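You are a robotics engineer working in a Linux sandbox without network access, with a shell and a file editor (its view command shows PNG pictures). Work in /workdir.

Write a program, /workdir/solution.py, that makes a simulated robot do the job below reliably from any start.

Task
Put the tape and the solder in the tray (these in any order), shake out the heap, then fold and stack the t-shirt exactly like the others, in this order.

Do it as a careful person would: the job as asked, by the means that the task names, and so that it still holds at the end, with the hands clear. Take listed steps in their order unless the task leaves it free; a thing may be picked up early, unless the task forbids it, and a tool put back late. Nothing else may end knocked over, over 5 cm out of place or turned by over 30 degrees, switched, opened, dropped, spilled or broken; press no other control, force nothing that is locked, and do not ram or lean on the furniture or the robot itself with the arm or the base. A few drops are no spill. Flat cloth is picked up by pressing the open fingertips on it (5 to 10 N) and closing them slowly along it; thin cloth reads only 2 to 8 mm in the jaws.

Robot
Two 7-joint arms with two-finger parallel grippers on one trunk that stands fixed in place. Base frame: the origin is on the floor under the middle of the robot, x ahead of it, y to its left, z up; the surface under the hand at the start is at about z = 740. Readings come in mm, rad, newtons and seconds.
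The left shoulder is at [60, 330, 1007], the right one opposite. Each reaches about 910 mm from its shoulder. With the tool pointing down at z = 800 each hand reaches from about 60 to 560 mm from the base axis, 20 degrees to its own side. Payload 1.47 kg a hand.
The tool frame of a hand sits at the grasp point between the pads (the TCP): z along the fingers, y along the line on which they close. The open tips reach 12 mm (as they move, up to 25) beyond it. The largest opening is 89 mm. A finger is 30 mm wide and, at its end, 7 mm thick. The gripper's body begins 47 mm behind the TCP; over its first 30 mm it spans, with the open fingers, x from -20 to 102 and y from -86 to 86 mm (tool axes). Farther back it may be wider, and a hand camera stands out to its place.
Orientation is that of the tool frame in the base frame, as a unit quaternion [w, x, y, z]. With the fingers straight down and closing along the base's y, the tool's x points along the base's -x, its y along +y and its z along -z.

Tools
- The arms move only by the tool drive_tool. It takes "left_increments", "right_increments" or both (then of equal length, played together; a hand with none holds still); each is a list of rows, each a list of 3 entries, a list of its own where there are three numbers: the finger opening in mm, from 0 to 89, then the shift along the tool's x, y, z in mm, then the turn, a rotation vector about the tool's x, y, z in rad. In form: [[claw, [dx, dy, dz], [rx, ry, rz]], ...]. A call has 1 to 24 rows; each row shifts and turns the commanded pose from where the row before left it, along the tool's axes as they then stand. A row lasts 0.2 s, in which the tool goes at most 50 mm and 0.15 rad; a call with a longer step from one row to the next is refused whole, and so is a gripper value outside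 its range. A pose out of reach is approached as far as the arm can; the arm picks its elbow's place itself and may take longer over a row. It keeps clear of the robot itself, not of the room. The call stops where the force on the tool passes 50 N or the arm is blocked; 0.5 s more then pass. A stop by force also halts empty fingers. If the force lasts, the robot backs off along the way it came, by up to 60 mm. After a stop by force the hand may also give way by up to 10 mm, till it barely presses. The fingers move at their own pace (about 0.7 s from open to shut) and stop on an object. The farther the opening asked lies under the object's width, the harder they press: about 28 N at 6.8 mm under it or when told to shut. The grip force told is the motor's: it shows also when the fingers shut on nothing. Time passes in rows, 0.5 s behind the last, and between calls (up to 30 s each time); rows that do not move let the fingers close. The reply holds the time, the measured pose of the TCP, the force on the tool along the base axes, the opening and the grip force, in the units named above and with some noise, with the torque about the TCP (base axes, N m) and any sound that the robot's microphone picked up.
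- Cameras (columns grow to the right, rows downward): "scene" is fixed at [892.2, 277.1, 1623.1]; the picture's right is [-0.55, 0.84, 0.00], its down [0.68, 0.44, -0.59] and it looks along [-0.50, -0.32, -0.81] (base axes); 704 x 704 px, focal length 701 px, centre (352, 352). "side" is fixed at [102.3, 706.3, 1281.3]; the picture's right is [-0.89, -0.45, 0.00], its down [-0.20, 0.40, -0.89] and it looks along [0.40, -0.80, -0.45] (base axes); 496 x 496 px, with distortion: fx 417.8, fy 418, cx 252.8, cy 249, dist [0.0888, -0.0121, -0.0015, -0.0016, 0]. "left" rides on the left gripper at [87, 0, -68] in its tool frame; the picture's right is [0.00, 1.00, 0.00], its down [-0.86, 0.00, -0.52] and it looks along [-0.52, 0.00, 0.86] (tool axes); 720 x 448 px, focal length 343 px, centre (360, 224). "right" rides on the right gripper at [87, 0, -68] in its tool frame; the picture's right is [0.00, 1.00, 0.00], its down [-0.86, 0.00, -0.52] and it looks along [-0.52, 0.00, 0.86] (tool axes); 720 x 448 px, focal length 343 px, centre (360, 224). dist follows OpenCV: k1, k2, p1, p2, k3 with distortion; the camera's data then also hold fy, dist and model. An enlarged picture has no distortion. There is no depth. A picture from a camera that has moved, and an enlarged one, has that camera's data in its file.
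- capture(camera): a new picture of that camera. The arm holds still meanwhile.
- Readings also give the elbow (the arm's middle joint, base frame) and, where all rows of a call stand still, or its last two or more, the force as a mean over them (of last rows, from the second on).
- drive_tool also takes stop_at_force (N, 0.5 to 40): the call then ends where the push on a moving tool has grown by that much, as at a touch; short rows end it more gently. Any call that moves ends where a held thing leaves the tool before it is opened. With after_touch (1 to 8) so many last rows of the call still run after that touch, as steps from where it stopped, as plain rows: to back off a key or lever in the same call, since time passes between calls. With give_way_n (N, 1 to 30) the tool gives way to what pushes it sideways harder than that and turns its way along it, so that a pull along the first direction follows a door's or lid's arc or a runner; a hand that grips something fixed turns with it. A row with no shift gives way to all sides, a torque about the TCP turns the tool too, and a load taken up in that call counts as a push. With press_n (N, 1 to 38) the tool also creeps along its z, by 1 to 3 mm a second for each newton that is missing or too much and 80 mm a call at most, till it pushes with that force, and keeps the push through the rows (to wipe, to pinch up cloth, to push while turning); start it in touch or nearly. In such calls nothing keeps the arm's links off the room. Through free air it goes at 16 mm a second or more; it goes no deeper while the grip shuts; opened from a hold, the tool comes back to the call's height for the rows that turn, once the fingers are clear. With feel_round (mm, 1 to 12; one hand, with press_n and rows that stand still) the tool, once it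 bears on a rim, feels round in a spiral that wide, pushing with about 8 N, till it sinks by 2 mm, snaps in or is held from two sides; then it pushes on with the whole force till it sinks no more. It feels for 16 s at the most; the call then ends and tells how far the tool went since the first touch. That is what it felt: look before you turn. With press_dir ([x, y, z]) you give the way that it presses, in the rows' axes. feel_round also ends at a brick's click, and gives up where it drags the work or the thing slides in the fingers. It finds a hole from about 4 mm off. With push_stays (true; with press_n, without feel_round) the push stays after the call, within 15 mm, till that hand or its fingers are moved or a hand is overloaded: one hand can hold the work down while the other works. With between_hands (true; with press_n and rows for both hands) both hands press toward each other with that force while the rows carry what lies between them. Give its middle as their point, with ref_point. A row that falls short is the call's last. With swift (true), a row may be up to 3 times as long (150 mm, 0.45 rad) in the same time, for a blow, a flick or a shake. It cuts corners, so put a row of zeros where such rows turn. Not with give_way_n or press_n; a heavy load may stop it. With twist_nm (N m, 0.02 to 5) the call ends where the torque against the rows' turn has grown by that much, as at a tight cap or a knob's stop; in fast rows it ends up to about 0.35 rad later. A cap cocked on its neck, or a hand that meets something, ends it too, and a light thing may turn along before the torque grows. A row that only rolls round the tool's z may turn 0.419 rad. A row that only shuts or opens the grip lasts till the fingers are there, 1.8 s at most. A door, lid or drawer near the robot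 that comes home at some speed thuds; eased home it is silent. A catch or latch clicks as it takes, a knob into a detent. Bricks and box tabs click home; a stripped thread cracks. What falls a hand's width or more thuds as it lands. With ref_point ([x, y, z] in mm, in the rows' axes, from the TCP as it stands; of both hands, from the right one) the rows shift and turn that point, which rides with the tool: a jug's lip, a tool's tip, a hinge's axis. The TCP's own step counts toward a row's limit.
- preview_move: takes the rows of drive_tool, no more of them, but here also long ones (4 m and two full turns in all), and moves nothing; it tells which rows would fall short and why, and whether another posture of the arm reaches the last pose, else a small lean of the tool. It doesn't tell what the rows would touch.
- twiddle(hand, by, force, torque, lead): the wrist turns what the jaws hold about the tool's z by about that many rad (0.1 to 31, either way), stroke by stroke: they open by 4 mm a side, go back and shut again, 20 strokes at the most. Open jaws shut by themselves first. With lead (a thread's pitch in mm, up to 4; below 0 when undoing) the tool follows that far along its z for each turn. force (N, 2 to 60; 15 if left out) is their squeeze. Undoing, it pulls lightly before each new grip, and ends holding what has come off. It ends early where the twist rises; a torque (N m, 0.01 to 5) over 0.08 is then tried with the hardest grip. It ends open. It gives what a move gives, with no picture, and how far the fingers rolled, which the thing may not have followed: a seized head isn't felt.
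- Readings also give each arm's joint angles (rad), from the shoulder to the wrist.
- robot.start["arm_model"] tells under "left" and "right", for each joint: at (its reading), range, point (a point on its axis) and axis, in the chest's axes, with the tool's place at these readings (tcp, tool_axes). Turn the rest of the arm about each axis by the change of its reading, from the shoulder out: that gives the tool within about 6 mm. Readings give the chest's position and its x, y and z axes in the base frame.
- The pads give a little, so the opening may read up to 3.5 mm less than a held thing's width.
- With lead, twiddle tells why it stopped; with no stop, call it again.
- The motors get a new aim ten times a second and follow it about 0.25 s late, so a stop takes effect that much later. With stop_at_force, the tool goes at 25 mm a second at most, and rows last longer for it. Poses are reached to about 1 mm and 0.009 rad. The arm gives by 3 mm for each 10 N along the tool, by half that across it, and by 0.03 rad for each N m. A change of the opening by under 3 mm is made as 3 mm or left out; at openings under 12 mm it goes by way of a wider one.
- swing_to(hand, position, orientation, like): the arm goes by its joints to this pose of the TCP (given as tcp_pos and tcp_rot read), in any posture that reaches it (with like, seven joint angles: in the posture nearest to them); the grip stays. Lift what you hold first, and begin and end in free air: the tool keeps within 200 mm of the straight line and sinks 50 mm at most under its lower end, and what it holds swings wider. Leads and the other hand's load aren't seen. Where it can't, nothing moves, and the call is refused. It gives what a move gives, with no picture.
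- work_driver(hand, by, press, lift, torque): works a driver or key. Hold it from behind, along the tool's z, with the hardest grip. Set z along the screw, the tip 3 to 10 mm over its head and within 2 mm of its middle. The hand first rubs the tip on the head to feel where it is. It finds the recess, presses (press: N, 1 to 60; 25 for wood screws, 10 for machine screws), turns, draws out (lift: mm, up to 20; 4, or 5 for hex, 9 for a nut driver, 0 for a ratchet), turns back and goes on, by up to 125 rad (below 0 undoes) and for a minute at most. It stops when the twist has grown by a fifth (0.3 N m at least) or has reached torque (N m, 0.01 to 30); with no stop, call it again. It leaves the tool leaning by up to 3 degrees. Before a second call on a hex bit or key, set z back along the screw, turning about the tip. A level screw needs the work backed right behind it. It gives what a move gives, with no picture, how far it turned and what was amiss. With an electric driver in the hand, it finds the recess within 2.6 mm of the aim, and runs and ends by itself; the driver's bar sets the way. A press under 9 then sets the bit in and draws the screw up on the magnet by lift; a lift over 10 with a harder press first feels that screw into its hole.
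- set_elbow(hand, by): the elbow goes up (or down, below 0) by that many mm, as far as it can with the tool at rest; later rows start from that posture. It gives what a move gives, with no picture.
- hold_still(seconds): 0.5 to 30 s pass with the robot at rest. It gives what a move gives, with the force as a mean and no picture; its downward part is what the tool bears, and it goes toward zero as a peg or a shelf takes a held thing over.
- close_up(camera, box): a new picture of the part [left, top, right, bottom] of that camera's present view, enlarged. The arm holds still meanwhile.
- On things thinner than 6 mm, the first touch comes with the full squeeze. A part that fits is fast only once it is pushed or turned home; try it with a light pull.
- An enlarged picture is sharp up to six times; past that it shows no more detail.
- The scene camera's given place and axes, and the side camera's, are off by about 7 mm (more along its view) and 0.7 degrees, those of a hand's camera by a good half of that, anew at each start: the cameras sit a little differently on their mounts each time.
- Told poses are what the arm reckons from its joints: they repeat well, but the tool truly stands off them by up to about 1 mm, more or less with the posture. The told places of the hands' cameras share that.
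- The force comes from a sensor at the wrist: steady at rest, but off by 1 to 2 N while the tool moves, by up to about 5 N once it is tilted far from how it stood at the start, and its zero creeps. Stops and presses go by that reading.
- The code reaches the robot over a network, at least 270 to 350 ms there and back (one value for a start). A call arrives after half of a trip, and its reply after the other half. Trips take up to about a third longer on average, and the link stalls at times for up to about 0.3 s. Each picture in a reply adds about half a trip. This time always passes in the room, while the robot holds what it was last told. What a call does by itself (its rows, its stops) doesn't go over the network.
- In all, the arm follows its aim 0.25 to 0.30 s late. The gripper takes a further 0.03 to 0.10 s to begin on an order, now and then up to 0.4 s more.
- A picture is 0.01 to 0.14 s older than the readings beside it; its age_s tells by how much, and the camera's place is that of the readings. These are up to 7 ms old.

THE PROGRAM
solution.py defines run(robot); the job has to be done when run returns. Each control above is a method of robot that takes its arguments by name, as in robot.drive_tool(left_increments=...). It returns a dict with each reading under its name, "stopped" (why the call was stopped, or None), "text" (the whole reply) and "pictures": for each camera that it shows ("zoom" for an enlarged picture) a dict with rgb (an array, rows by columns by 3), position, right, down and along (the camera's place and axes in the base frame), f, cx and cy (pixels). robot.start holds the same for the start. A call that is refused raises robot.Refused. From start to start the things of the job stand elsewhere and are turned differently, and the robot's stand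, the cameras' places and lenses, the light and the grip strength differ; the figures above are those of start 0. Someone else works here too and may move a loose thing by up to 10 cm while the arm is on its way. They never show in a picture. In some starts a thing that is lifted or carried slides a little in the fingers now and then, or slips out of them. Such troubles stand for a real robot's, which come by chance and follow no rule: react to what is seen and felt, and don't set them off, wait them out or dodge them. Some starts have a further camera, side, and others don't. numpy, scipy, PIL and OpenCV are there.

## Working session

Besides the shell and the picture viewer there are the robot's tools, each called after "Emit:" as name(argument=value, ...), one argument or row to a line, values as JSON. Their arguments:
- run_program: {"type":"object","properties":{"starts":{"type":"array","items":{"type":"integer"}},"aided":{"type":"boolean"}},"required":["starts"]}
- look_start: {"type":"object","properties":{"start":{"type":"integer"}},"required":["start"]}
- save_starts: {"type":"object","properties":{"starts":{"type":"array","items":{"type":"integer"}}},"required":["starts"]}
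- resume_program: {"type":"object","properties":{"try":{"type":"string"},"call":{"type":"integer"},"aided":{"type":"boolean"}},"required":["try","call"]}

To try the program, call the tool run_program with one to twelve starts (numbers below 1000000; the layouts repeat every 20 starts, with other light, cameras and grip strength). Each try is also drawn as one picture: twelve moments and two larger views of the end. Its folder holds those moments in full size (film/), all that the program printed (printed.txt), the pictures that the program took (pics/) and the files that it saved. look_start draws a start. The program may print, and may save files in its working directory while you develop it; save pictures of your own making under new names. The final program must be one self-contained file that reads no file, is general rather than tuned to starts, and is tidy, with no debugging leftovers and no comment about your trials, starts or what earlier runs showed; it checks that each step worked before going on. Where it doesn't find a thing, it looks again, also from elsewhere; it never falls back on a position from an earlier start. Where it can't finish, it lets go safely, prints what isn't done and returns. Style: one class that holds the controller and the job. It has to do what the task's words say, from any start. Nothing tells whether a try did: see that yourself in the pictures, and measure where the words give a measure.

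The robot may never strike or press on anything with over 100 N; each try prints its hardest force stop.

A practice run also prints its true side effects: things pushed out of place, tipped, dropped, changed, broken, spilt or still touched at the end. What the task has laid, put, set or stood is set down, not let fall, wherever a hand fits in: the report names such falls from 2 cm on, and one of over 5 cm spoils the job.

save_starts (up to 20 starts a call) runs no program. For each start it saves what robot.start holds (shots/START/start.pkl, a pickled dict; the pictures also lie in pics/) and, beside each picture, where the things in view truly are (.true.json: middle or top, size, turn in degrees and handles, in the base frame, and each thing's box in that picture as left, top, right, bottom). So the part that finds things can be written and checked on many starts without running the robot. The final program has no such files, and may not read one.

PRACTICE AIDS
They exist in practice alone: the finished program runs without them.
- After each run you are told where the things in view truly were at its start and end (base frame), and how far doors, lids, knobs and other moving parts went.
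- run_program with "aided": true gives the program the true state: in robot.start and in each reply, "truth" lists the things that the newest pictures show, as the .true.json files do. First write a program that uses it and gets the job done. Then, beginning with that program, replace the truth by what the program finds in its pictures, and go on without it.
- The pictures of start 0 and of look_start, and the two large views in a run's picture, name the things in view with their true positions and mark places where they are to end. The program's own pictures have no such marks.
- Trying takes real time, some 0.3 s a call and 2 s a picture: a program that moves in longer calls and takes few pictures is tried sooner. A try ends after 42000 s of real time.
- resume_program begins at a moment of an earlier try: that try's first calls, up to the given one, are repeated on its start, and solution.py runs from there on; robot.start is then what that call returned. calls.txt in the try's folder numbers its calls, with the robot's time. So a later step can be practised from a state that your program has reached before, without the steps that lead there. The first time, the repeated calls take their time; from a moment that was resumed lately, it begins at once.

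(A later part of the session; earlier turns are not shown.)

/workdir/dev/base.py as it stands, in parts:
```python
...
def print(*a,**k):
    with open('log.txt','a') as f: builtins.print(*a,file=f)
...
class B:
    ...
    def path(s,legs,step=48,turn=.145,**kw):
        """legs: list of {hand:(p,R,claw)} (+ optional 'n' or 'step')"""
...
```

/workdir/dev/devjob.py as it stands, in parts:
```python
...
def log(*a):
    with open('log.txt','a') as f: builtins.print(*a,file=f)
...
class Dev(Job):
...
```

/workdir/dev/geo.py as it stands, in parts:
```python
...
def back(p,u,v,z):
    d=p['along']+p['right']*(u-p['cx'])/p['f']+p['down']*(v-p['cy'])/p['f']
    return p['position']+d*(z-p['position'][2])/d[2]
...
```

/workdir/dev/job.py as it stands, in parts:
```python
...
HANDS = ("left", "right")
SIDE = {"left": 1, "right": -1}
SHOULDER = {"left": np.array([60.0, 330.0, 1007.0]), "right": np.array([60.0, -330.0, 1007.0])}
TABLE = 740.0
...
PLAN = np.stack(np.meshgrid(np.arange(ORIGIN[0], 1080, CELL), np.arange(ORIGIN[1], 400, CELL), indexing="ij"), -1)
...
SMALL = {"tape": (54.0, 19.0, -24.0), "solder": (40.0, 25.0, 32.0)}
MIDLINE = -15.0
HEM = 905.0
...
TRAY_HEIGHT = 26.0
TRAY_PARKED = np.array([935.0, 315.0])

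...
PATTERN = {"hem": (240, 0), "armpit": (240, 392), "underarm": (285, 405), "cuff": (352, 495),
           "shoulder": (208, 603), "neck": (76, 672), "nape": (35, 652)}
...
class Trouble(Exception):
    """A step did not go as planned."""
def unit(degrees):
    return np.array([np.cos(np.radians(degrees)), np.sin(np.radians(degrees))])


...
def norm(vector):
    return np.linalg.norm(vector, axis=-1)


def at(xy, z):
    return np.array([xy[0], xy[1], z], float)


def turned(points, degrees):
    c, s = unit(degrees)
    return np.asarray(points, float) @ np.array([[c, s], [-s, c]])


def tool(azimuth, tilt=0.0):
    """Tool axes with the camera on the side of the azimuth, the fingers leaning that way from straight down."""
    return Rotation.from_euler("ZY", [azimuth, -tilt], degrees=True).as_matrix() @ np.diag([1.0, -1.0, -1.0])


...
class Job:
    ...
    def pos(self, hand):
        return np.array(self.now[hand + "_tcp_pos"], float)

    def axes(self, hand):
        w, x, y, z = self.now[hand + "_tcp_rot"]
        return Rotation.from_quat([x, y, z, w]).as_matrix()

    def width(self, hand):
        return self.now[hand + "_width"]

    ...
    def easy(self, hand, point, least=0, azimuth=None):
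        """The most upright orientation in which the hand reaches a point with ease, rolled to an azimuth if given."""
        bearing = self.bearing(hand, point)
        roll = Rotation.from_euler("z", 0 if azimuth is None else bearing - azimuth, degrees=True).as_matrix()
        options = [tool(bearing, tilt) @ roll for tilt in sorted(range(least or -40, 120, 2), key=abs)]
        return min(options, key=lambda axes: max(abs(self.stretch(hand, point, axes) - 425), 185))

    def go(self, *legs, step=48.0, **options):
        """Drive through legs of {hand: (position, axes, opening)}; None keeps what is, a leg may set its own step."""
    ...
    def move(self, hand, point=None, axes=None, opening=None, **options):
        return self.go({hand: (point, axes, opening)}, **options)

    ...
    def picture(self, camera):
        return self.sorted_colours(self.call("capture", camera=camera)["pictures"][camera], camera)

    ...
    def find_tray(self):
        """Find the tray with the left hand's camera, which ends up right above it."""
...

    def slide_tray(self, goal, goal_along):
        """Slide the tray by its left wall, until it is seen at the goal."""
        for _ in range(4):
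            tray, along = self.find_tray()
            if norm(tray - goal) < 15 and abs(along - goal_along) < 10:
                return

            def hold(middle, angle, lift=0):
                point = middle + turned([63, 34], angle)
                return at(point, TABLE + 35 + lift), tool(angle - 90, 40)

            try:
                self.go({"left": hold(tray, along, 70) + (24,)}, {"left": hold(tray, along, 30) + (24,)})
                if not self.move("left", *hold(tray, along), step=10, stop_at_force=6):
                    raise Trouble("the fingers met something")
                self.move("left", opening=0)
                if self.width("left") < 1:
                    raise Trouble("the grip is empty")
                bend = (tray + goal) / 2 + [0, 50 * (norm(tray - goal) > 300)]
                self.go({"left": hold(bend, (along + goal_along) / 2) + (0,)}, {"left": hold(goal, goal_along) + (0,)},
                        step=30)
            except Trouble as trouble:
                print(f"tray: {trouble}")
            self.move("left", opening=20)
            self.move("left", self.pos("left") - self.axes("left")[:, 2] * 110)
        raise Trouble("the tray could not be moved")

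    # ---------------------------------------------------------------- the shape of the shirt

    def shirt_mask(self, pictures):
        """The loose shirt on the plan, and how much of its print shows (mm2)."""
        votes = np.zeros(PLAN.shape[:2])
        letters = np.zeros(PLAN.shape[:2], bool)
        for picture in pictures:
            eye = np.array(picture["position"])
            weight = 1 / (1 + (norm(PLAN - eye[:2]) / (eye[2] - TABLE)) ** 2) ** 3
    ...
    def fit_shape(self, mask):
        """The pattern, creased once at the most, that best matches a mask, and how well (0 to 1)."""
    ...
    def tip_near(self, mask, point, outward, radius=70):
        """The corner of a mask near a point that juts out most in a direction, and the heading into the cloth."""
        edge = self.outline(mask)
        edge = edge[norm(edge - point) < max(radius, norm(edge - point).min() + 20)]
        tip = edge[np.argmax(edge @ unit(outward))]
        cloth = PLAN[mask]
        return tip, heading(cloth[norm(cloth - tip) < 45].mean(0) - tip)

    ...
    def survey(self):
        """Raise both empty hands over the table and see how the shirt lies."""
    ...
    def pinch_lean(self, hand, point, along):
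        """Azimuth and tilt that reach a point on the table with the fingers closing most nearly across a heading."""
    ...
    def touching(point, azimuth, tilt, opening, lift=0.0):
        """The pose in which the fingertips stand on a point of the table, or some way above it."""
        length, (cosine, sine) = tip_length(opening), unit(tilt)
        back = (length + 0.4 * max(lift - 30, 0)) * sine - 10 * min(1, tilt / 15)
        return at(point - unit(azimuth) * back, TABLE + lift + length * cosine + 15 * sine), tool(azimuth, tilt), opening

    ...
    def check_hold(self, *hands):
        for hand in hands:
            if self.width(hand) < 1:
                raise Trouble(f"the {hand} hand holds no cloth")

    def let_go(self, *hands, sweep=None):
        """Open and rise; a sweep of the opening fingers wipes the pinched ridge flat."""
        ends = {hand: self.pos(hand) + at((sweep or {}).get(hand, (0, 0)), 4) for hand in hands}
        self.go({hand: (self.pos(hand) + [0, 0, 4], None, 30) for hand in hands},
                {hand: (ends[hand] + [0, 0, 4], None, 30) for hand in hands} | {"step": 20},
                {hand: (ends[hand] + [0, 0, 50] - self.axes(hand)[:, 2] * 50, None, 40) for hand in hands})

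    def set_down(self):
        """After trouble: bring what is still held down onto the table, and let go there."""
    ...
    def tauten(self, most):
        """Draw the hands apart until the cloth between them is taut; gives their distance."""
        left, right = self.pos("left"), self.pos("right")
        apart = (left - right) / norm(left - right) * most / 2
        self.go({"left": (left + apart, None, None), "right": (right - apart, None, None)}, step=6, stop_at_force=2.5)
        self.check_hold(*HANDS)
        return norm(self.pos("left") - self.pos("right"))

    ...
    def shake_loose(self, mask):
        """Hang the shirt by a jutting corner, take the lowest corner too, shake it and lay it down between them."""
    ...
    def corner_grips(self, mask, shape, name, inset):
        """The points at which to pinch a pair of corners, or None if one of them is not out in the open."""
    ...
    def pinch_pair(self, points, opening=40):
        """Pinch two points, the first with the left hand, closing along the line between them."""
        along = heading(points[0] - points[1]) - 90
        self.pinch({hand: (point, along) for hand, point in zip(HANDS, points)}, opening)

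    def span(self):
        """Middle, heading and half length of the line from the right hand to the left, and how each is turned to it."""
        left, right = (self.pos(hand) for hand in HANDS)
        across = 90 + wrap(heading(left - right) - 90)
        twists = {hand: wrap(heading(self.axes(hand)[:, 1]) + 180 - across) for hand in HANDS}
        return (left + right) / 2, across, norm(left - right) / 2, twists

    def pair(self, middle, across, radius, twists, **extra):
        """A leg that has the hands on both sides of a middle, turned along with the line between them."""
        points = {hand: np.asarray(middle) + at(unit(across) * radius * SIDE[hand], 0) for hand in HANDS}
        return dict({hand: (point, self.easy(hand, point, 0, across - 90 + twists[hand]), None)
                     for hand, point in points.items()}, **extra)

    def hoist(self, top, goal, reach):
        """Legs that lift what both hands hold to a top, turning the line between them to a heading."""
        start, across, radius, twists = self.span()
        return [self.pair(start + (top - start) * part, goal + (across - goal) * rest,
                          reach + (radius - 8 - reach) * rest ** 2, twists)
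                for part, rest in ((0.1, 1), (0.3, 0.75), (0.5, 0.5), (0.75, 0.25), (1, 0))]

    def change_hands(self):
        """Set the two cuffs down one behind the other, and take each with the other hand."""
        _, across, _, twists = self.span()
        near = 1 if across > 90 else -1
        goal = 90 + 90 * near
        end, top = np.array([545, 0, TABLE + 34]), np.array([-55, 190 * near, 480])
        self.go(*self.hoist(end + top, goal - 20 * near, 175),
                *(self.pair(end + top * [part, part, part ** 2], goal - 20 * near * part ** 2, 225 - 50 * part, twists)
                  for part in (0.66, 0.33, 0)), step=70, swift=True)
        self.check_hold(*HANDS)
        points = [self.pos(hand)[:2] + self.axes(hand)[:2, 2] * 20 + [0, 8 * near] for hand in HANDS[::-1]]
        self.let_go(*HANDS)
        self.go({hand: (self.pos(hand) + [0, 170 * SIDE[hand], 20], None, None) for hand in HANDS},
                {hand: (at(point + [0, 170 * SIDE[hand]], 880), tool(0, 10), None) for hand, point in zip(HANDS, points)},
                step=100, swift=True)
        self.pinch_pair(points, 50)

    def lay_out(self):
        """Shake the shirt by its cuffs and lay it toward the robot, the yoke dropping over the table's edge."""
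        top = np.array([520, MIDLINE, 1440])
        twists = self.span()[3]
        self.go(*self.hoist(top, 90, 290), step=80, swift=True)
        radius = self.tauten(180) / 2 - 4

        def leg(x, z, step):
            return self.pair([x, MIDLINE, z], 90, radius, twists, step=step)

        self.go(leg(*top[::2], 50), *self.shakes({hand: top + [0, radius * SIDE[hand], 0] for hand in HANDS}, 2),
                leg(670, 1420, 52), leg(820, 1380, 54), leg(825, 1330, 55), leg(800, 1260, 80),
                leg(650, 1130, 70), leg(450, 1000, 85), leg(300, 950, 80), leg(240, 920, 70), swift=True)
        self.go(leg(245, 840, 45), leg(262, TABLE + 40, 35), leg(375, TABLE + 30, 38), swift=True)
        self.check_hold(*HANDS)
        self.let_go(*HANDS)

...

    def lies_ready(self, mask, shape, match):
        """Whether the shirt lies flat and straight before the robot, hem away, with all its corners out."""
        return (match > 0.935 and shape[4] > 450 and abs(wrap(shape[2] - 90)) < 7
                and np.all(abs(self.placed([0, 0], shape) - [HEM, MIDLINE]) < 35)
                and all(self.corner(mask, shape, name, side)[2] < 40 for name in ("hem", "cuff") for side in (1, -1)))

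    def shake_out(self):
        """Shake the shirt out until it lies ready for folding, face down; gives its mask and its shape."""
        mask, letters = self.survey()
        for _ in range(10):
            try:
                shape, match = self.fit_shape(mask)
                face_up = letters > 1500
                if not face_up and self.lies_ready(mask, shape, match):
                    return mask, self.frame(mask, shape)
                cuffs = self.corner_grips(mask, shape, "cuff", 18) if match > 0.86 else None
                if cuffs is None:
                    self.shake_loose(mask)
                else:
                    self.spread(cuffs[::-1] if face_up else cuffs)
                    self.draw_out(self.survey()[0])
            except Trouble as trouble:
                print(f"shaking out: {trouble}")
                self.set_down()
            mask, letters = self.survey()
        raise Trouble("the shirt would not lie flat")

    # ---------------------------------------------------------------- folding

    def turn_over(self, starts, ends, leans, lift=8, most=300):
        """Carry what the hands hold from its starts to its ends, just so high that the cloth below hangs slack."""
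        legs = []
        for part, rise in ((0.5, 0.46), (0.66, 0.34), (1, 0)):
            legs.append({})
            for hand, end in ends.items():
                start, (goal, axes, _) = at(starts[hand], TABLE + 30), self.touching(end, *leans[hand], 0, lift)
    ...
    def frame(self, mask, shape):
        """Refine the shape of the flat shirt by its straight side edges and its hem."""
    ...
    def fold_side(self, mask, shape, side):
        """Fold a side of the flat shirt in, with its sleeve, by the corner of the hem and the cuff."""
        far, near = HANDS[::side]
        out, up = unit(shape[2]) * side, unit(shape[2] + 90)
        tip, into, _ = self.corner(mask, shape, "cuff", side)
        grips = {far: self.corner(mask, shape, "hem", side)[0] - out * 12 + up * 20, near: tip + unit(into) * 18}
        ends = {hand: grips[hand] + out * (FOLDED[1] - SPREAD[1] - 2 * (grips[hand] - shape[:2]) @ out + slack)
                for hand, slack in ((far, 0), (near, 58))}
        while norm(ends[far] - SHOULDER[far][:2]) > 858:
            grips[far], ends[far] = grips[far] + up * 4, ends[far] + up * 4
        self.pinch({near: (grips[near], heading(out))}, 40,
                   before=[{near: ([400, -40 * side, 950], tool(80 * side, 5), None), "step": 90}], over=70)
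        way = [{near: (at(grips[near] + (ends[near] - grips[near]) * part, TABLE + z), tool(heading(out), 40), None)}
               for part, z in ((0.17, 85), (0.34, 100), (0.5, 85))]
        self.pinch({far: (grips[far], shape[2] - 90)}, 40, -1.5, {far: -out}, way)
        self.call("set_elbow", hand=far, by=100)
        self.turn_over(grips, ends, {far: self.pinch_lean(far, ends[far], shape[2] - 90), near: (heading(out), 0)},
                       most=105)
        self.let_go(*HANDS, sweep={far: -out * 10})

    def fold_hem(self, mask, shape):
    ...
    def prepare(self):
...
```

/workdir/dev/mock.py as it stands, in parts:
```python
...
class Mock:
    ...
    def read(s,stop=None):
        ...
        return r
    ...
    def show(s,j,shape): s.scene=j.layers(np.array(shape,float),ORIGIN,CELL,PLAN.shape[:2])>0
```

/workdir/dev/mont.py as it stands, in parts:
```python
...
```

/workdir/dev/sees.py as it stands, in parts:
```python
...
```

View /workdir/view/a.png

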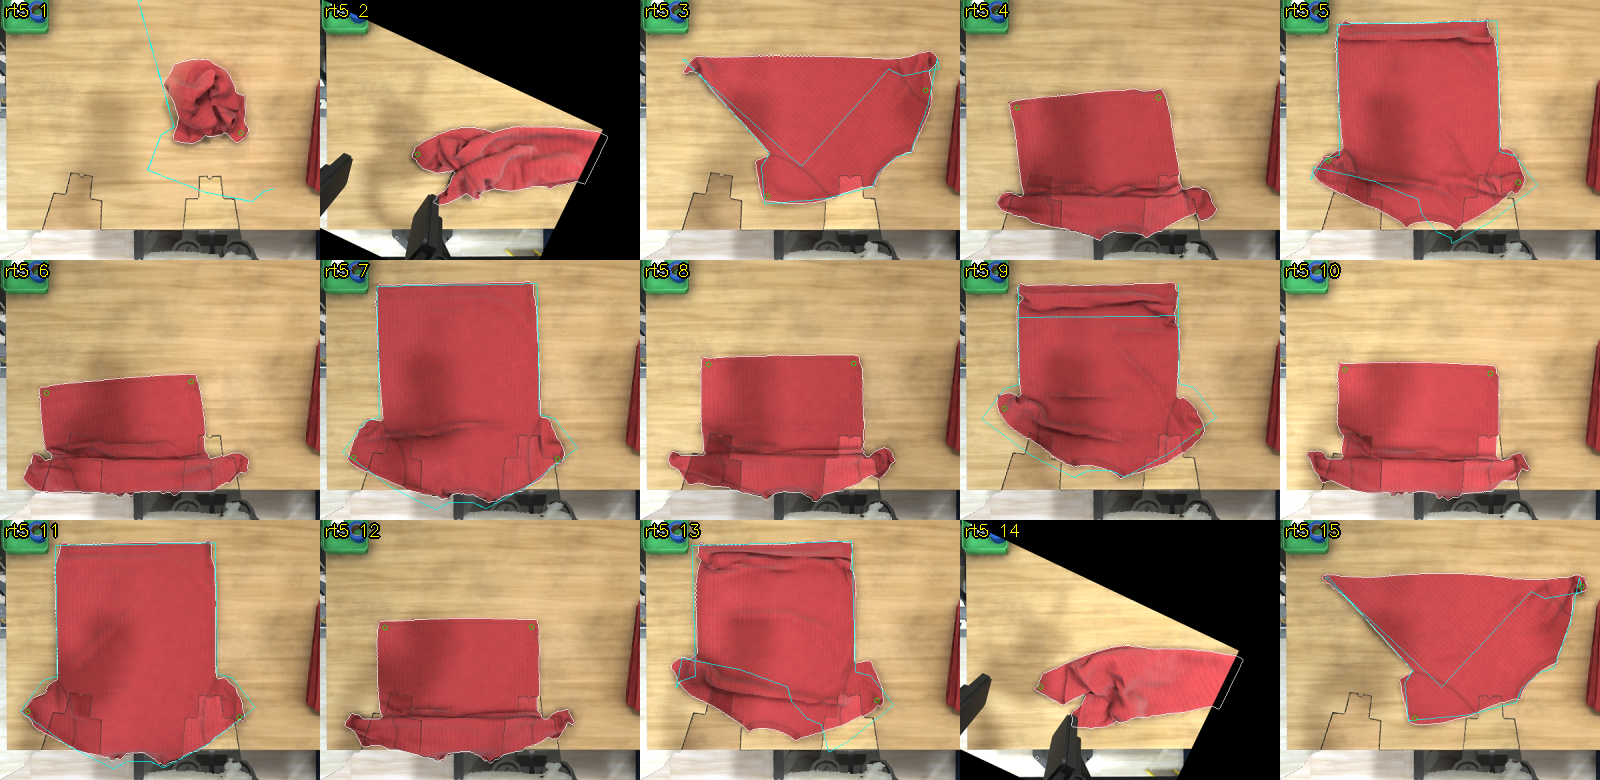

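View /workdir/view/b.png

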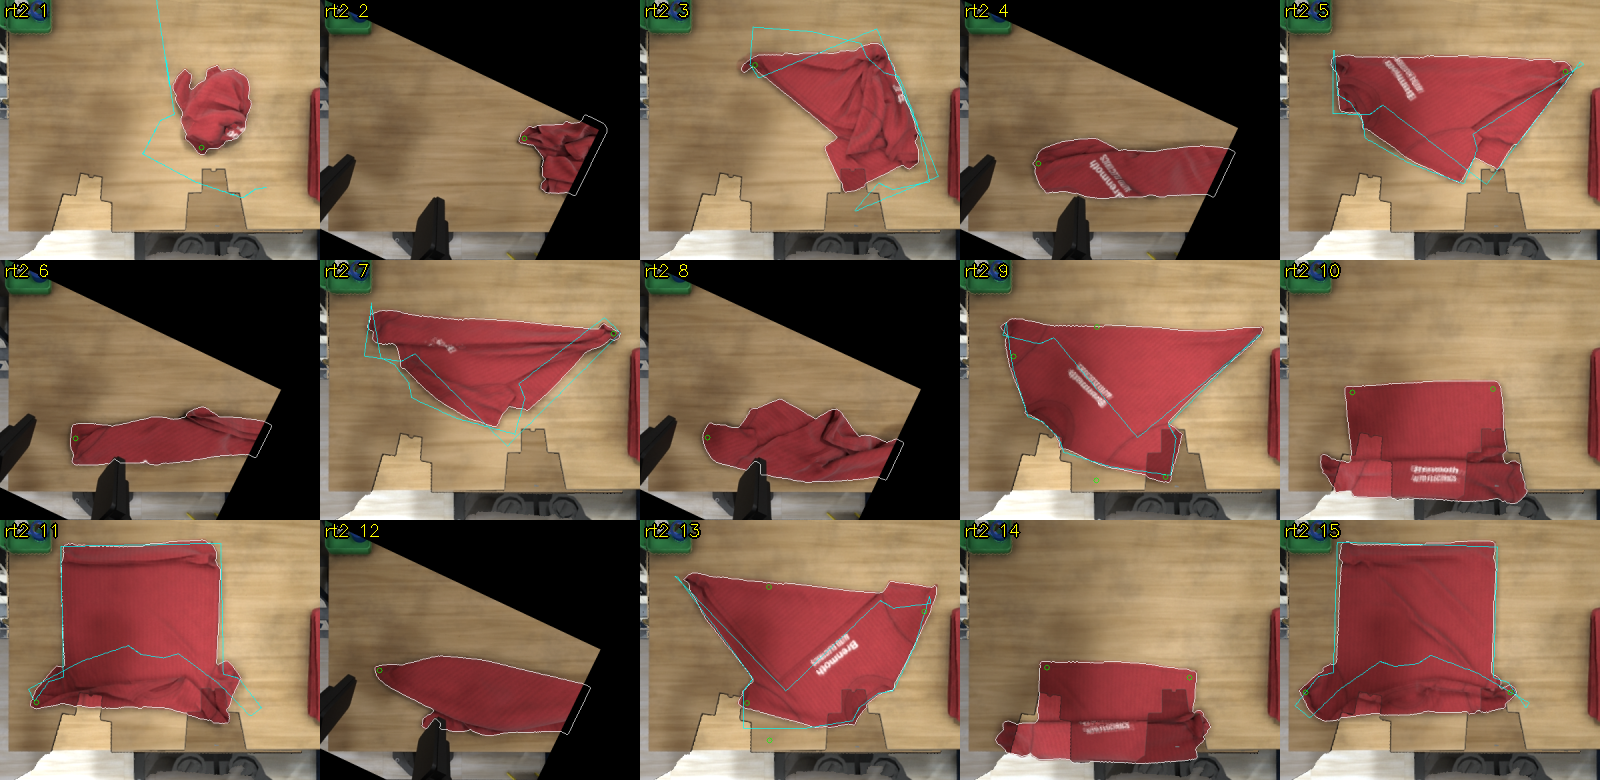

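```bash
cd /workdir/dev; cp job.py job_v3.py; python3 - <<'EOF'
s=open('job.py').read()
def rep(a,b):
    global s
    assert s.count(a)==1,(s.count(a),a)
    s=s.replace(a,b)
def between(a,b,new):
    global s
    i=s.index(a); k=s.index(b,i); s=s[:i]+new+s[k:]
rep('MIDLINE = -15.0','MIDLINE = -25.0')
rep('TRAY_PARKED = np.array([935.0, 315.0])','TRAY_HALFWAY = np.array([680.0, 270.0])\nTRAY_PARKED = np.array([935.0, 295.0])')
between('    def slide_tray(','    # ---------------------------------------------------------------- the shape','''    def slide_tray(self, goal, goal_along):
        """Slide the tray by its left wall, with a new grip halfway, until it is seen at the goal."""
        for _ in range(7):
            tray, along = self.find_tray()
            if norm(tray - goal) < 15 and abs(along - goal_along) < 10:
                return
            before_halfway = (tray[0] - TRAY_HALFWAY[0]) * np.sign(TRAY_HALFWAY[0] - goal[0]) > 40
            end, end_along = (TRAY_HALFWAY, 90) if before_halfway else (goal, goal_along)
            tilt = 40 if max(tray[0], end[0]) > 750 else 0

            def hold(middle, angle, lift=0):
                point = middle + turned([63, 34 * (tilt > 0)], angle)
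                return at(point, TABLE + 35 + lift), tool(angle - 90, tilt)

            try:
                self.go({"left": hold(tray, along, 70) + (24,)}, {"left": hold(tray, along, 30) + (24,)})
                if not self.move("left", *hold(tray, along), step=10, stop_at_force=6):
                    raise Trouble("the fingers met something")
                self.move("left", opening=0)
                if self.width("left") < 1:
                    raise Trouble("the grip is empty")
                self.move("left", *hold(end, end_along), step=30)
            except Trouble as trouble:
                print(f"tray: {trouble}")
            self.go({"left": (None, None, 20)}, {"left": (self.pos("left") - self.axes("left")[:, 2] * 90, None, None)})
        raise Trouble("the tray could not be moved")

''')
rep('''        """Set the two cuffs down one behind the other, and take each with the other hand."""''','''        """Set the two corners down one behind the other, and take each with the other hand."""''')
rep('def change_hands(self):','def change_hands(self, radius):')
rep('''goal - 20 * near * part ** 2, 225 - 50 * part, twists)
                  for part in (0.66, 0.33, 0))''','''goal - 20 * near * part ** 2,
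                            radius + (175 - radius) * part, twists) for part in (0.66, 0.33, 0))''')
between('    def lay_out(','    def lies_ready(','''    def take_pair(self, points, name):
        """Take two corners, the first with the left hand; where the arms would cross, by a change of hands."""
        if points[0][1] - points[1][1] > -60 and all(
                norm(point - SHOULDER[hand][:2]) < 850 for hand, point in zip(HANDS, points)):
            self.pinch_pair(points, 44)
        else:
            self.pinch_pair(points[::-1], 44)
            self.change_hands(min(225, PATTERN[name][0] - 35))

    def shake(self, top, reach):
        """Lift the shirt by two corners and draw it taut; gives legs that shake it, and a maker of further legs."""
        twists = self.span()[3]
        self.go(*self.hoist(top, 90, reach), step=80, swift=True)
        radius = self.tauten(180) / 2 - 5

        def leg(x, z, step):
            return self.pair([x, MIDLINE, z], 90, radius, twists, step=step)

        return radius, leg, [leg(*top[::2], 50), *self.shakes({hand: top + [0, radius * SIDE[hand], 0] for hand in HANDS}, 2)]

    def lay_out(self):
        """Shake the shirt by its cuffs and lay it toward the robot; gives the corners of its hem."""
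        _, leg, shakes = self.shake(np.array([520, MIDLINE, 1440]), 290)
        self.go(*shakes, leg(670, 1420, 52), leg(820, 1380, 54), leg(825, 1330, 55), leg(800, 1260, 80),
                leg(650, 1130, 70), leg(480, 950, 85), leg(400, TABLE + 36, 60), swift=True)
        self.check_hold(*HANDS)
        self.let_go(*HANDS)
        return self.hem_grips(self.survey()[0])

    def hem_grips(self, mask):
        hem = np.percentile(PLAN[mask][:, 0], 97)
        tips = [self.tip_near(mask, [hem, MIDLINE + 240 * side], 45 * side, 120) for side in (1, -1)]
        if np.any(abs(tips[0][0] - tips[1][0] - [0, 470]) > [130, 80]):
            raise Trouble("the corners of the hem do not lie free")
        return [tip + unit(into) * 24 for tip, into in tips]

    def drape(self, way=((240, 1250), (400, 1120), (560, 960), (680, 830))):
        """Shake the shirt by its hem, let it hang before the table and draw it up over the edge like a tablecloth."""
        radius, leg, shakes = self.shake(np.array([340, MIDLINE, 1470]), 195)
        ends = [np.array([HEM - 31, MIDLINE + SIDE[hand] * radius]) for hand in HANDS]
        leans = [self.pinch_lean(hand, end, 0) for hand, end in zip(HANDS, ends)]
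        self.go(*shakes, leg(240, 1470, 25), *(leg(x, z, 45) for x, z in way),
                *({hand: self.touching(end, *lean, 0, lift) for hand, end, lean in zip(HANDS, ends, leans)}
                  for lift in (25, 6)), step=40, swift=True)
        self.check_hold(*HANDS)
        self.let_go(*HANDS)

''')
between('    def shake_out(','    # ---------------------------------------------------------------- folding','''    def face_down(self, shape, letters):
        """Whether the part of a shape that is not turned over by its crease shows the shirt's back."""
        print_turned_over = np.array([0, 140]) @ unit(shape[3]) > shape[4]
        return (letters > 1500) == print_turned_over

    def shake_out(self):
        """Shake the shirt out until it lies ready for folding, face down; gives its mask and its shape."""
        mask, letters = self.survey()
        for _ in range(10):
            try:
                shape, match = self.fit_shape(mask)
                order = 1 if self.face_down(shape, letters) else -1
                if order == 1 and self.lies_ready(mask, shape, match):
                    return mask, self.frame(mask, shape)
                hem, cuffs = (self.corner_grips(mask, shape, name, inset) if match > 0.86 else None
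                              for name, inset in (("hem", 22), ("cuff", 18)))
                if hem:
                    self.take_pair(hem[::order], "hem")
                    self.drape()
                elif cuffs:
                    self.take_pair(cuffs[::order], "cuff")
                    self.take_pair(self.lay_out(), "hem")
                    self.drape()
                else:
                    self.shake_loose(mask)
            except Trouble as trouble:
                print(f"shaking out: {trouble}")
                self.set_down()
            mask, letters = self.survey()
        raise Trouble("the shirt would not lie flat")

''')
open('job.py','w').write(s)
EOF
cd /workdir; sed -n 339,356p runs/030_start5/log.txt | cut -c1-420; python3 dev/sees.py view/a.png 5 030_start5:22-30 030_start0:1-6 030_start9:1-5
```

```text
   mask 23 area 245340 letters 0.0
   edge 1 [125, 128, 132]
   pinch {'left': ([407, -328], -89, [-87, 35])} (40,)
236 pinch/pinch 14 r3957(+15) c626.2  l[409,-323,771] w6.5 F[-1,1,4] q[0.9,0.9,0.2,1.5,0.6,0.3,-1.1] 
   pinch {'right': ([878, -223], 1, [2, 35])} (40,)
237 pinch/pinch 19 r4005(+48) c631.5  l[402,-181,822] w6.0 F[-1,1,-1] q[0.4,0.6,0.6,2.0,1.0,0.1,-1.6] | r[875,-202,771] w4.1 F[0,0,3] q[0.4,1.3,-0.4,0.9,0.5,0.4,-0.1] 
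238 fold/fold_side 0 r4019(+14) c632.9  r[874,-202,771] w4.1 F[0,0,3] q[0.3,1.2,-0.3,0.9,0.3,0.4,0.0] ['right hand out of reach, approached as far as the arm can: row 1']
239 fold_side/turn_over 9 r4050(+31) c635.5  l[403,-36,776] w6.0 F[0,-2,6] q[0.9,0.4,-0.0,2.1,0.0,0.6,-0.8] | r[866,-65,775] w4.1 F[0,-1,2] q[0.6,1.4,-0.5,0.9,0.3,0.1,0.4] 
240 fold_side/let_go 4 r4081(+31) c638.2  l[402,-34,803] w39.6 F[0,0,0] q[0.9,0.3,-0.1,2.1,0.0,0.7,-0.8] | r[846,-57,817] w39.6 F[0,0,0] q[0.6,1.2,-0.5,1.1,0.1,0.1,0.5] ['left hand out of reach, approached as far as the arm can: row 3 (row 3: the arm would meet the other arm; short by 25.0 mm and 0.0 rad)']
## shirt: the left hand fell short
241 do_shirt/set_down 1 r4090(+9) c639.3  l[401,-34,833] w39.6 F[0,1,-1] q[0.9,0.3,-0.0,2.1,0.0,0.8,-0.7] 
242 do_shirt/set_down 1 r4097(+7) c640.4  r[846,-58,845] w39.6 F[0,0,-1] q[0.6,1.1,-0.4,1.2,0.0,0.1,0.5] 
243 survey/survey 7 r4099(+2) c643.0  l[440,150,1292] w0.0 F[-1,-1,0] q[0.5,-0.5,0.0,1.9,-0.2,1.2,0.4] | r[437,-208,1291] w0.0 F[0,0,0] q[1.3,-0.7,-0.4,1.9,-0.8,1.5,0.8] 
244 survey/swing 0 r4101(+2) c645.7  r[440,-210,1290] w0.0 F[0,0,0] q[0.5,-0.6,-0.0,1.9,-0.3,1.2,0.5] 
245 capture {'camera': 'left'} +1
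     {'top_z': 787.0, 'own_corners': [[911, 47, 758], [885, -73, 758], [394, -41, 775], [393, 1, 749]], 'lies_open': 0.49, 'neck': [273, -17, 710]}
246 capture {'camera': 'right'} +1
   mask 24 area 172004 letters 0.0[ WARN:0@0.099] global loadsave.cpp:275 findDecoder imread_('/workdir/runs/030_start0/see01.png'): can't open/read file: check file path/integrity
[ WARN:0@0.099] global loadsave.cpp:275 findDecoder imread_('/workdir/runs/030_start0/see02.png'): can't open/read file: check file path/integrity
[ WARN:0@0.099] global loadsave.cpp:275 findDecoder imread_('/workdir/runs/030_start0/see03.png'): can't open/read file: check file path/integrity
[ WARN:0@0.099] global loadsave.cpp:275 findDecoder imread_('/workdir/runs/030_start0/see04.png'): can't open/read file: check file path/integrity
[ WARN:0@0.099] global loadsave.cpp:275 findDecoder imread_('/workdir/runs/030_start0/see05.png'): can't open/read file: check file path/integrity
[ WARN:0@0.099] global loadsave.cpp:275 findDecoder imread_('/workdir/runs/030_start0/see06.png'): can't open/read file: check file path/integrity
[ WARN:0@0.099] global loadsave.cpp:275 findDecoder imread_('/workdir/runs/030_start9/see01.png'): can't open/read file: check file path/integrity
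[ WARN:0@0.099] global loadsave.cpp:275 findDecoder imread_('/workdir/runs/030_start9/see02.png'): can't open/read file: check file path/integrity
[ WARN:0@0.099] global loadsave.cpp:275 findDecoder imread_('/workdir/runs/030_start9/see03.png'): can't open/read file: check file path/integrity
[ WARN:0@0.099] global loadsave.cpp:275 findDecoder imread_('/workdir/runs/030_start9/see04.png'): can't open/read file: check file path/integrity
[ WARN:0@0.099] global loadsave.cpp:275 findDecoder imread_('/workdir/runs/030_start9/see05.png'): can't open/read file: check file path/integrity
```

View /workdir/view/a.png

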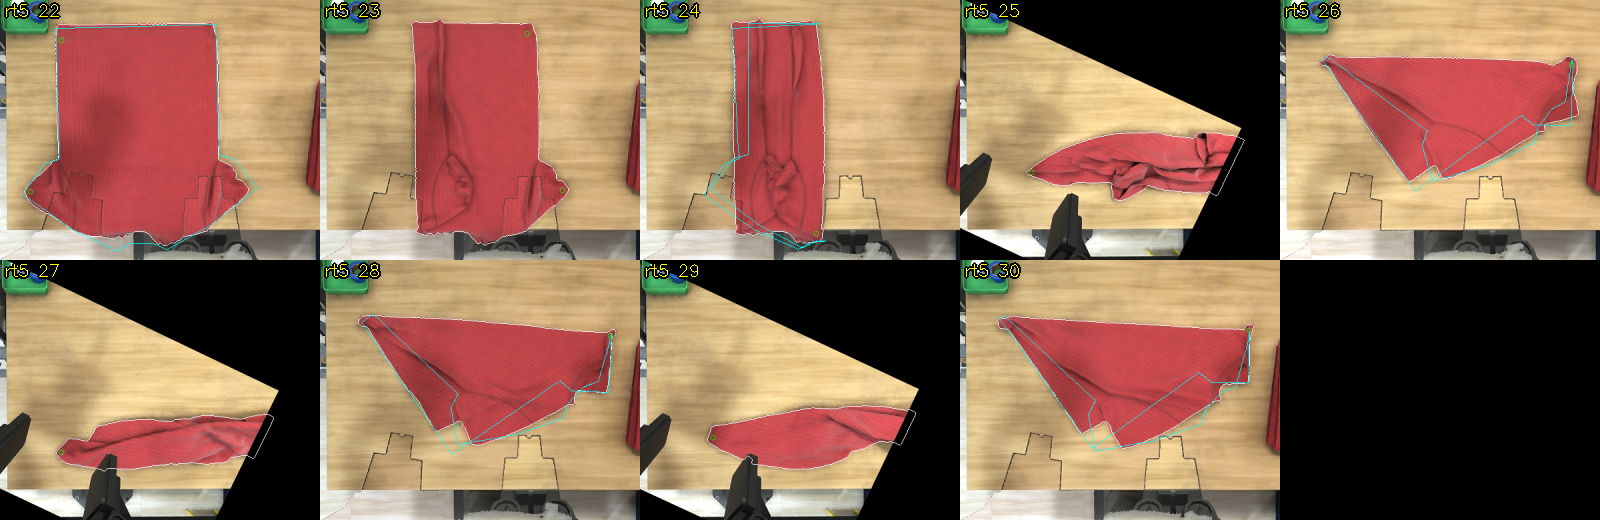

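```bash
cd /workdir; ls -l --time-style=full-iso runs/007_start*/calls.txt | awk '{print $7,$9}'; head -3 runs/007_start8/printed.txt; ls runs/007_start8; cd dev; python3 - <<'EOF'
s=open('job.py').read()
def rep(a,b):
    global s
    assert s.count(a)==1,(s.count(a),a)
    s=s.replace(a,b)
rep('''        self.let_go(*HANDS, sweep={far: -out * 10})
''','''        self.let_go(far, sweep=-out * 10)
        aside = np.array([640, 260 * side, 1000])
        self.move(far, aside, self.easy(far, aside), step=90, swift=True)
        self.let_go(near)
''')
rep('def let_go(self, *hands, sweep=None):','def let_go(self, *hands, sweep=(0, 0)):')
rep('at((sweep or {}).get(hand, (0, 0)), 4)','at(sweep, 4)')
open('job.py','w').write(s)
EOF
cd /workdir; cat > /tmp/m/t.py <<'EOF'
import sys; sys.path.insert(0,'/workdir/dev')
from mock import *
open('log.txt','w')
for sh,o in (([555,-15,92,0,600],1),([555,-15,88,0,600],-1),([804, -153, 215, 144, 0],1),([804, -153, 215, 144, 0],-1)):
    r=Mock(); j=Dev(r); log('====',sh,o)
    r.set_elbow=lambda **a:r.read()
    r.show(j,sh); m,_=j.survey(); s,q=j.fit_shape(m)
    c=j.corner_grips(m,s,'hem',22); log(c); j.take_pair(c[::o],'hem'); j.drape()
EOF
cd /tmp/m; python3 t.py; cut -c1-200 log.txt
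```

```text
00:00:00.000000000 runs/007_start0/calls.txt
00:00:00.000000000 runs/007_start2/calls.txt
00:00:00.000000000 runs/007_start3/calls.txt
00:00:00.000000000 runs/007_start4/calls.txt
00:00:00.000000000 runs/007_start5/calls.txt
00:00:00.000000000 runs/007_start6/calls.txt
00:00:00.000000000 runs/007_start7/calls.txt
00:00:00.000000000 runs/007_start8/calls.txt
732.4405694401114 727.5313387245128 752.4000000000001 136.1 3398.414908885956
calls.txt
film
film.png
log.txt
pics
printed.txt
solution.py
tip103.png
tip77.png
==== [555, -15, 92, 0, 600] 1
      gap ((360, 4, 4), 0) q6min [(1.2), (1.2)]
1 survey/survey 1 r0(+0) c1.1  l[440,150,1290] w5.0 F[0,0,0] q[0.6,-0.5,-0.0,1.9,-0.3,1.2,0.4] | r[440,-210,1290] w5.0 F[0,0,0] q[0.3,-0.6,0.1,1.9,-0.2,1.2,0.4] ['']
2 capture {'camera': 'left'} +0
3 capture {'camera': 'right'} +0
   mask 1 area 334256 letters 0.0
   fit [553, -15, 92, -2, 611] 0.989
[array([878.30869277, 220.77942782]), array([ 896.77942782, -224.30869277])]
   pinch {'left': ([878, 221], 2, [2, 35]), 'right': ([897, -224], 2, [2, 40])} (44,)
      gap ((360, 6, 6), 0) q6min [(0.4), (0.3)]
4 pinch/pinch 13 r1(+1) c5.3  l[874,221,769] w5.0 F[0,0,0] q[0.3,1.2,-0.2,0.9,0.1,0.4,0.2] | r[891,-225,769] w5.0 F[0,0,0] q[0.1,1.3,-0.0,0.9,-0.2,0.3,0.2] ['']
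      gap ((390, 6, 6), 14) q6min [(0.4), (0.3)]
5 drape/shake 14 r1(+0) c9.0  l[340,170,1470] w5.0 F[0,0,0] q[0.5,-0.4,0.0,1.2,0.0,1.7,0.5] | r[340,-220,1470] w5.0 F[0,0,0] q[0.1,-0.4,0.1,1.1,0.2,1.8,0.3] ['']
      gap ((390, 6, 6), 0) q6min [(1.7), (1.8)]
6 tauten/tauten 15 r1(+0) c11.2 force changed l[340,212,1470] w5.0 F[0,0,0] q[0.5,-0.5,-0.1,1.2,0.0,1.7,0.4] | r[340,-262,1470] w5.0 F[0,0,0] q[0.1,-0.4,-0.0,1.1,0.2,1.8,0.2] ['']
   taut 474.0
      gap ((464, 4, 4), 14) q6min [(1.2), (1.2)]
7 <module>/drape 24 r1(+0) c16.9  l[533,207,987] w5.0 F[0,0,0] q[0.4,0.1,-0.2,1.9,0.0,1.2,0.3] | r[533,-257,987] w5.0 F[0,0,0] q[0.0,0.0,0.1,2.0,-0.0,1.2,0.2] ['']
      gap ((461, 4, 4), 10) q6min [(0.4), (0.5)]
8 <module>/drape 11 r1(+0) c19.9  l[870,207,775] w5.0 F[0,0,0] q[0.3,1.2,-0.2,1.0,0.1,0.4,0.2] | r[872,-257,775] w5.0 F[0,0,0] q[0.1,1.2,0.0,0.9,-0.2,0.5,0.2] ['']
      gap ((461, 4, 4), 0) q6min [(0.4), (0.5)]
9 drape/let_go 4 r1(+0) c21.6  l[841,206,870] w40.0 F[0,0,0] q[0.4,0.9,-0.3,1.3,0.1,0.4,0.2] | r[847,-257,872] w40.0 F[0,0,0] q[0.1,0.9,0.0,1.2,-0.2,0.6,0.2] ['']
==== [555, -15, 88, 0, 600] -1
      gap ((360, 4, 4), 0) q6min [(1.2), (1.2)]
1 survey/survey 1 r0(+0) c1.1  l[440,150,1290] w5.0 F[0,0,0] q[0.6,-0.5,-0.0,1.9,-0.3,1.2,0.4] | r[440,-210,1290] w5.0 F[0,0,0] q[0.3,-0.6,0.1,1.9,-0.2,1.2,0.4] ['']
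2 capture {'camera': 'left'} +0
3 capture {'camera': 'right'} +0
   mask 1 area 334260 letters 0.0
   fit [554, -15, 88, 0, 617] 0.989
[array([896.8270837 , 194.24896565]), array([ 878.28128601, -250.80125334])]
   pinch {'left': ([897, 194], -2, [-4, 40]), 'right': ([878, -251], -2, [-4, 35])} (44,)
      gap ((360, 6, 6), 0) q6min [(0.3), (0.4)]
4 pinch/pinch 13 r1(+1) c5.3  l[891,195,769] w5.0 F[0,0,0] q[0.3,1.3,-0.2,0.8,0.2,0.3,0.1] | r[874,-250,769] w5.0 F[0,0,0] q[0.1,1.2,-0.0,1.0,-0.2,0.4,0.4] ['']
      gap ((209, 3, 4), 23) q6min [(0.3), (0.4)]
5 take_pair/change_hands 23 r1(+0) c10.8  l[750,0,774] w5.0 F[0,0,0] q[0.4,1.1,0.1,1.1,-0.2,0.6,-1.1] | r[340,0,774] w5.0 F[0,0,0] q[0.1,0.3,0.7,2.4,-0.4,0.6,2.8] ['']
      gap ((198, 3, 4), 4) q6min [(0.6), (0.6)]
6 change_hands/let_go 4 r1(+0) c12.4  l[735,7,875] w40.0 F[0,0,0] q[0.4,0.8,0.1,1.2,-0.1,0.8,-1.1] | r[340,0,878] w40.0 F[0,0,0] q[-0.1,-0.0,1.0,2.3,0.0,0.8,2.5] ['']
      gap ((198, 3, 4), 0) q6min [(0.5), (0.8)]
7 take_pair/change_hands 7 r1(+0) c14.7  l[340,162,880] w40.0 F[0,0,0] q[0.4,-0.5,0.2,2.8,-0.0,0.7,0.6] | r[756,-181,880] w40.0 F[0,0,0] q[-0.2,0.9,0.7,1.1,-0.7,1.1,0.5] ['']
   pinch {'left': ([340, -8], 90, [90, 0]), 'right': ([756, -11], 90, [85, 35])} (50,)
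      gap ((312, 4, 1), 8) q6min [(0.5), (0.9)]
8 pinch/pinch 10 r1(+0) c17.5  l[340,-8,765] w5.0 F[0,0,0] q[0.3,0.3,0.6,2.4,-0.4,0.5,2.7] | r[756,-15,769] w5.0 F[0,0,0] q[-0.1,1.5,1.1,0.8,-0.6,1.0,-1.1] ['']
      gap ((269, 4, 3), 2) q6min [(0.5), (0.9)]
9 drape/shake 14 r1(+0) c21.1  l[340,170,1470] w5.0 F[0,0,0] q[0.3,-0.4,0.1,1.1,0.1,1.7,0.5] | r[340,-220,1470] w5.0 F[0,0,0] q[-1.0,-0.5,0.3,1.0,0.8,2.0,0.0] ['']
      gap ((390, 6, 6), 0) q6min [(1.7), (2.0)]
10 tauten/tauten 15 r1(+0) c23.4 force changed l[340,212,1470] w5.0 F[0,0,0] q[0.3,-0.5,-0.0,1.2,0.1,1.7,0.4] | r[340,-262,1470] w5.0 F[0,0,0] q[-0.9,-0.5,0.2,1.1,0.8,2.0,-0.1] ['']
   taut 473.99999999999994
      gap ((417, 5, 3), 14) q6min [(1.2), (1.4)]
11 <module>/drape 24 r1(+0) c29.0  l[533,207,987] w5.0 F[0,0,0] q[0.3,0.1,-0.0,1.9,0.0,1.2,0.3] | r[533,-257,987] w5.0 F[0,0,0] q[-1.6,-0.6,1.5,1.9,0.6,1.4,-0.3] ['']
      gap ((389, 3, 2), 4) q6min [(0.4), (0.7)]
12 <module>/drape 11 r1(+0) c32.1  l[870,207,775] w5.0 F[0,0,0] q[0.2,1.2,-0.1,1.0,-0.0,0.4,0.3] | r[872,-257,775] w5.0 F[0,0,0] q[-2.7,-1.4,2.2,0.8,1.1,0.7,-0.3] ['']
      gap ((401, 3, 2), 4) q6min [(0.4), (0.7)]
13 drape/let_go 4 r1(+0) c33.7  l[841,206,870] w40.0 F[0,0,0] q[0.3,0.9,-0.2,1.3,-0.0,0.4,0.3] | r[847,-257,872] w40.0 F[0,0,0] q[-2.5,-1.2,2.2,1.1,1.1,0.8,-0.4] ['']
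==== [804, -153, 215, 144, 0] 1
      gap ((360, 4, 4), 0) q6min [(1.2), (1.2)]
1 survey/survey 1 r0(+0) c1.1  l[440,150,1290] w5.0 F[0,0,0] q[0.6,-0.5,-0.0,1.9,-0.3,1.2,0.4] | r[440,-210,1290] w5.0 F[0,0,0] q[0.3,-0.6,0.1,1.9,-0.2,1.2,0.4] ['']
2 capture {'camera': 'left'} +0
3 capture {'camera': 'right'} +0
   mask 1 area 199204 letters 0.0
   fit [802, -153, 142, 217, 1] 0.988
[array([793.48958639, 248.98537379]), array([429.65743014,  -7.86726256])]
   pinch {'left': ([793, 249], -55, [-56, 15]), 'right': ([430, -8], -55, [-54, 0])} (44,)
      gap ((272, 3, 4), 7) q6min [(0.8), (0.6)]
4 pinch/pinch 13 r1(+1) c5.3  l[795,246,768] w5.0 F[0,0,0] q[0.3,1.2,-0.5,0.9,0.7,1.0,-1.2] | r[430,-8,765] w5.0 F[0,0,0] q[0.3,0.4,0.5,2.2,-0.3,0.6,1.9] ['']
      gap ((233, 3, 4), 1) q6min [(1.0), (0.6)]
5 drape/shake 13 r1(+0) c8.8  l[340,170,1470] w5.0 F[0,0,0] q[1.3,-0.5,-0.3,1.1,-0.5,1.8,0.8] | r[340,-220,1470] w5.0 F[0,0,0] q[0.1,-0.4,0.1,1.1,0.2,1.8,0.2] ['']
      gap ((390, 6, 6), 0) q6min [(1.8), (1.8)]
6 tauten/tauten 15 r1(+0) c11.0 force changed l[340,212,1470] w5.0 F[0,0,0] q[1.3,-0.5,-0.3,1.1,-0.5,1.8,0.7] | r[340,-262,1470] w5.0 F[0,0,0] q[0.1,-0.4,-0.0,1.1,0.2,1.8,0.2] ['']
   taut 473.99999999999994
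      gap ((464, 4, 4), 14) q6min [(1.2), (1.2)]
7 <module>/drape 24 r1(+0) c16.6  l[533,207,987] w5.0 F[0,0,0] q[1.5,0.2,-1.3,1.9,0.2,1.2,0.1] | r[533,-257,987] w5.0 F[0,0,0] q[0.0,0.0,0.1,2.0,-0.0,1.2,0.1] ['']
      gap ((449, 2, 1), 8) q6min [(0.5), (0.5)]
8 <module>/drape 11 r1(+0) c19.7  l[870,207,775] w5.0 F[0,0,0] q[0.5,1.3,-0.8,0.9,0.9,0.5,-0.2] | r[872,-257,775] w5.0 F[0,0,0] q[0.1,1.2,0.0,0.9,-0.2,0.5,0.2] ['']
      gap ((446, 2, 2), 4) q6min [(0.5), (0.5)]
9 drape/let_go 4 r1(+0) c21.3  l[841,206,870] w40.0 F[0,0,0] q[0.7,1.1,-0.8,1.2,0.9,0.6,-0.2] | r[847,-257,872] w40.0 F[0,0,0] q[0.1,0.9,0.1,1.2,-0.2,0.6,0.2] ['']
==== [804, -153, 215, 144, 0] -1
      gap ((360, 4, 4), 0) q6min [(1.2), (1.2)]
1 survey/survey 1 r0(+0) c1.1  l[440,150,1290] w5.0 F[0,0,0] q[0.6,-0.5,-0.0,1.9,-0.3,1.2,0.4] | r[440,-210,1290] w5.0 F[0,0,0] q[0.3,-0.6,0.1,1.9,-0.2,1.2,0.4] ['']
2 capture {'camera': 'left'} +0
3 capture {'camera': 'right'} +0
   mask 1 area 199204 letters 0.0
   fit [802, -153, 142, 217, 1] 0.988
[array([793.48958639, 248.98537379]), array([429.65743014,  -7.86726256])]
   pinch {'left': ([793, 249], -55, [-56, 15]), 'right': ([430, -8], -55, [-54, 0])} (44,)
      gap ((272, 3, 4), 7) q6min [(0.8), (0.6)]
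4 pinch/pinch 13 r1(+1) c5.3  l[795,246,768] w5.0 F[0,0,0] q[0.3,1.2,-0.5,0.9,0.7,1.0,-1.2] | r[430,-8,765] w5.0 F[0,0,0] q[0.3,0.4,0.5,2.2,-0.3,0.6,1.9] ['']
      gap ((143, 3, 4), 21) q6min [(0.7), (0.6)]
5 take_pair/change_hands 21 r1(+0) c10.4  l[750,0,774] w5.0 F[0,0,0] q[0.7,1.1,-0.4,1.1,0.6,0.7,-1.4] | r[340,0,774] w5.0 F[0,0,0] q[-0.1,0.4,0.9,2.4,-0.6,0.6,2.8] ['']
      gap ((127, 3, 4), 4) q6min [(0.7), (0.6)]
6 change_hands/let_go 4 r1(+0) c12.0  l[735,7,875] w40.0 F[0,0,0] q[0.8,0.9,-0.5,1.2,0.5,0.8,-1.4] | r[340,0,878] w40.0 F[0,0,0] q[-0.4,0.0,1.3,2.3,-0.0,0.8,2.4] ['']
      gap ((127, 3, 4), 0) q6min [(0.5), (0.8)]
7 take_pair/change_hands 7 r1(+0) c14.3  l[340,162,880] w40.0 F[0,0,0] q[1.2,-0.6,-0.7,2.8,-0.6,0.8,1.1] | r[756,-181,880] w40.0 F[0,0,0] q[-2.6,-0.9,2.5,1.1,0.5,1.1,-0.0] ['']
   pinch {'left': ([340, -8], 90, [90, 0]), 'right': ([756, -11], 90, [85, 35])} (50,)
      gap ((227, 4, 3), 4) q6min [(0.5), (0.9)]
8 pinch/pinch 10 r1(+0) c17.1  l[340,-8,765] w5.0 F[0,0,0] q[1.3,0.3,-0.4,2.4,0.3,0.5,2.3] | r[756,-15,769] w5.0 F[0,0,0] q[-2.8,-1.2,3.0,0.8,0.8,1.0,-1.6] ['']
      gap ((139, 4, 3), 2) q6min [(0.5), (0.9)]
9 drape/shake 14 r1(+0) c20.8  l[340,170,1470] w5.0 F[0,0,0] q[1.7,-0.5,-0.3,1.1,-0.7,1.9,0.9] | r[340,-220,1470] w5.0 F[0,0,0] q[-1.9,0.5,2.9,1.1,-0.5,1.8,0.7] ['']
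      gap ((390, 6, 6), 0) q6min [(1.9), (1.8)]
10 tauten/tauten 16 r1(+0) c23.2 force changed l[340,215,1470] w5.0 F[0,0,0] q[1.7,-0.6,-0.3,1.1,-0.7,1.9,0.9] | r[340,-265,1470] w5.0 F[0,0,0] q[-1.9,0.5,2.9,1.1,-0.5,1.9,0.7] ['']
   taut 479.9999999999998
      gap ((443, 6, 6), 9) q6min [(1.5), (1.4)]
11 <module>/drape 24 r1(+0) c28.9  l[507,210,1013] w5.0 F[0,0,0] q[2.0,-0.8,-1.3,1.9,-0.7,1.5,0.9] | r[507,-260,1013] w5.0 F[0,0,0] q[-1.4,0.6,1.8,2.0,-0.6,1.4,0.7] ['']
      gap ((466, 4, 4), 10) q6min [(0.7), (0.8)]
12 <module>/drape 12 r1(+0) c32.1  l[870,210,775] w5.0 F[0,0,0] q[2.9,-1.4,-2.2,0.9,-1.5,0.7,0.8] | r[872,-260,775] w5.0 F[0,0,0] q[-0.3,1.4,0.9,0.8,-1.2,0.8,0.5] ['']
      gap ((466, 4, 4), 0) q6min [(0.7), (0.8)]
13 drape/let_go 4 r1(+0) c33.8  l[841,209,870] w40.0 F[0,0,0] q[2.8,-1.2,-2.1,1.2,-1.4,0.8,0.8] | r[847,-260,872] w40.0 F[0,0,0] q[-0.4,1.1,0.9,1.1,-1.2,0.8,0.6] ['']
```

```bash
cd /workdir; cat > solution.py <<'EOF'
import sys; sys.path.insert(0,'/workdir/dev')
from devjob import *
WAYS={'A':((240,1250),(400,1120),(560,960),(680,830)),'B':((240,1290),(420,1260),(600,1160),(740,1000),(790,850))}
class Done(Exception): pass
class X(Dev):
    count=0
    def drape(s):
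        v='AB'[s.count%2]; s.count+=1; log('   DRAPE',v,'-> mask',s.k+1); super().drape(WAYS[v])
    def lies_ready(s,*a):
        super().lies_ready(*a); return False
    def fit_shape(s,m):
        r=super().fit_shape(m)
        if s.count>=4 or s.now['clock']>340: raise Done
        return r
def run(robot):
    j=X(robot); log('start',time.strftime('%H:%M:%S'))
    try:
        j.prepare(); j.shake_out()
    except Done: pass
    j.picture('scene'); log('end',time.strftime('%H:%M:%S'))
EOF
```

```text
(no output)
```

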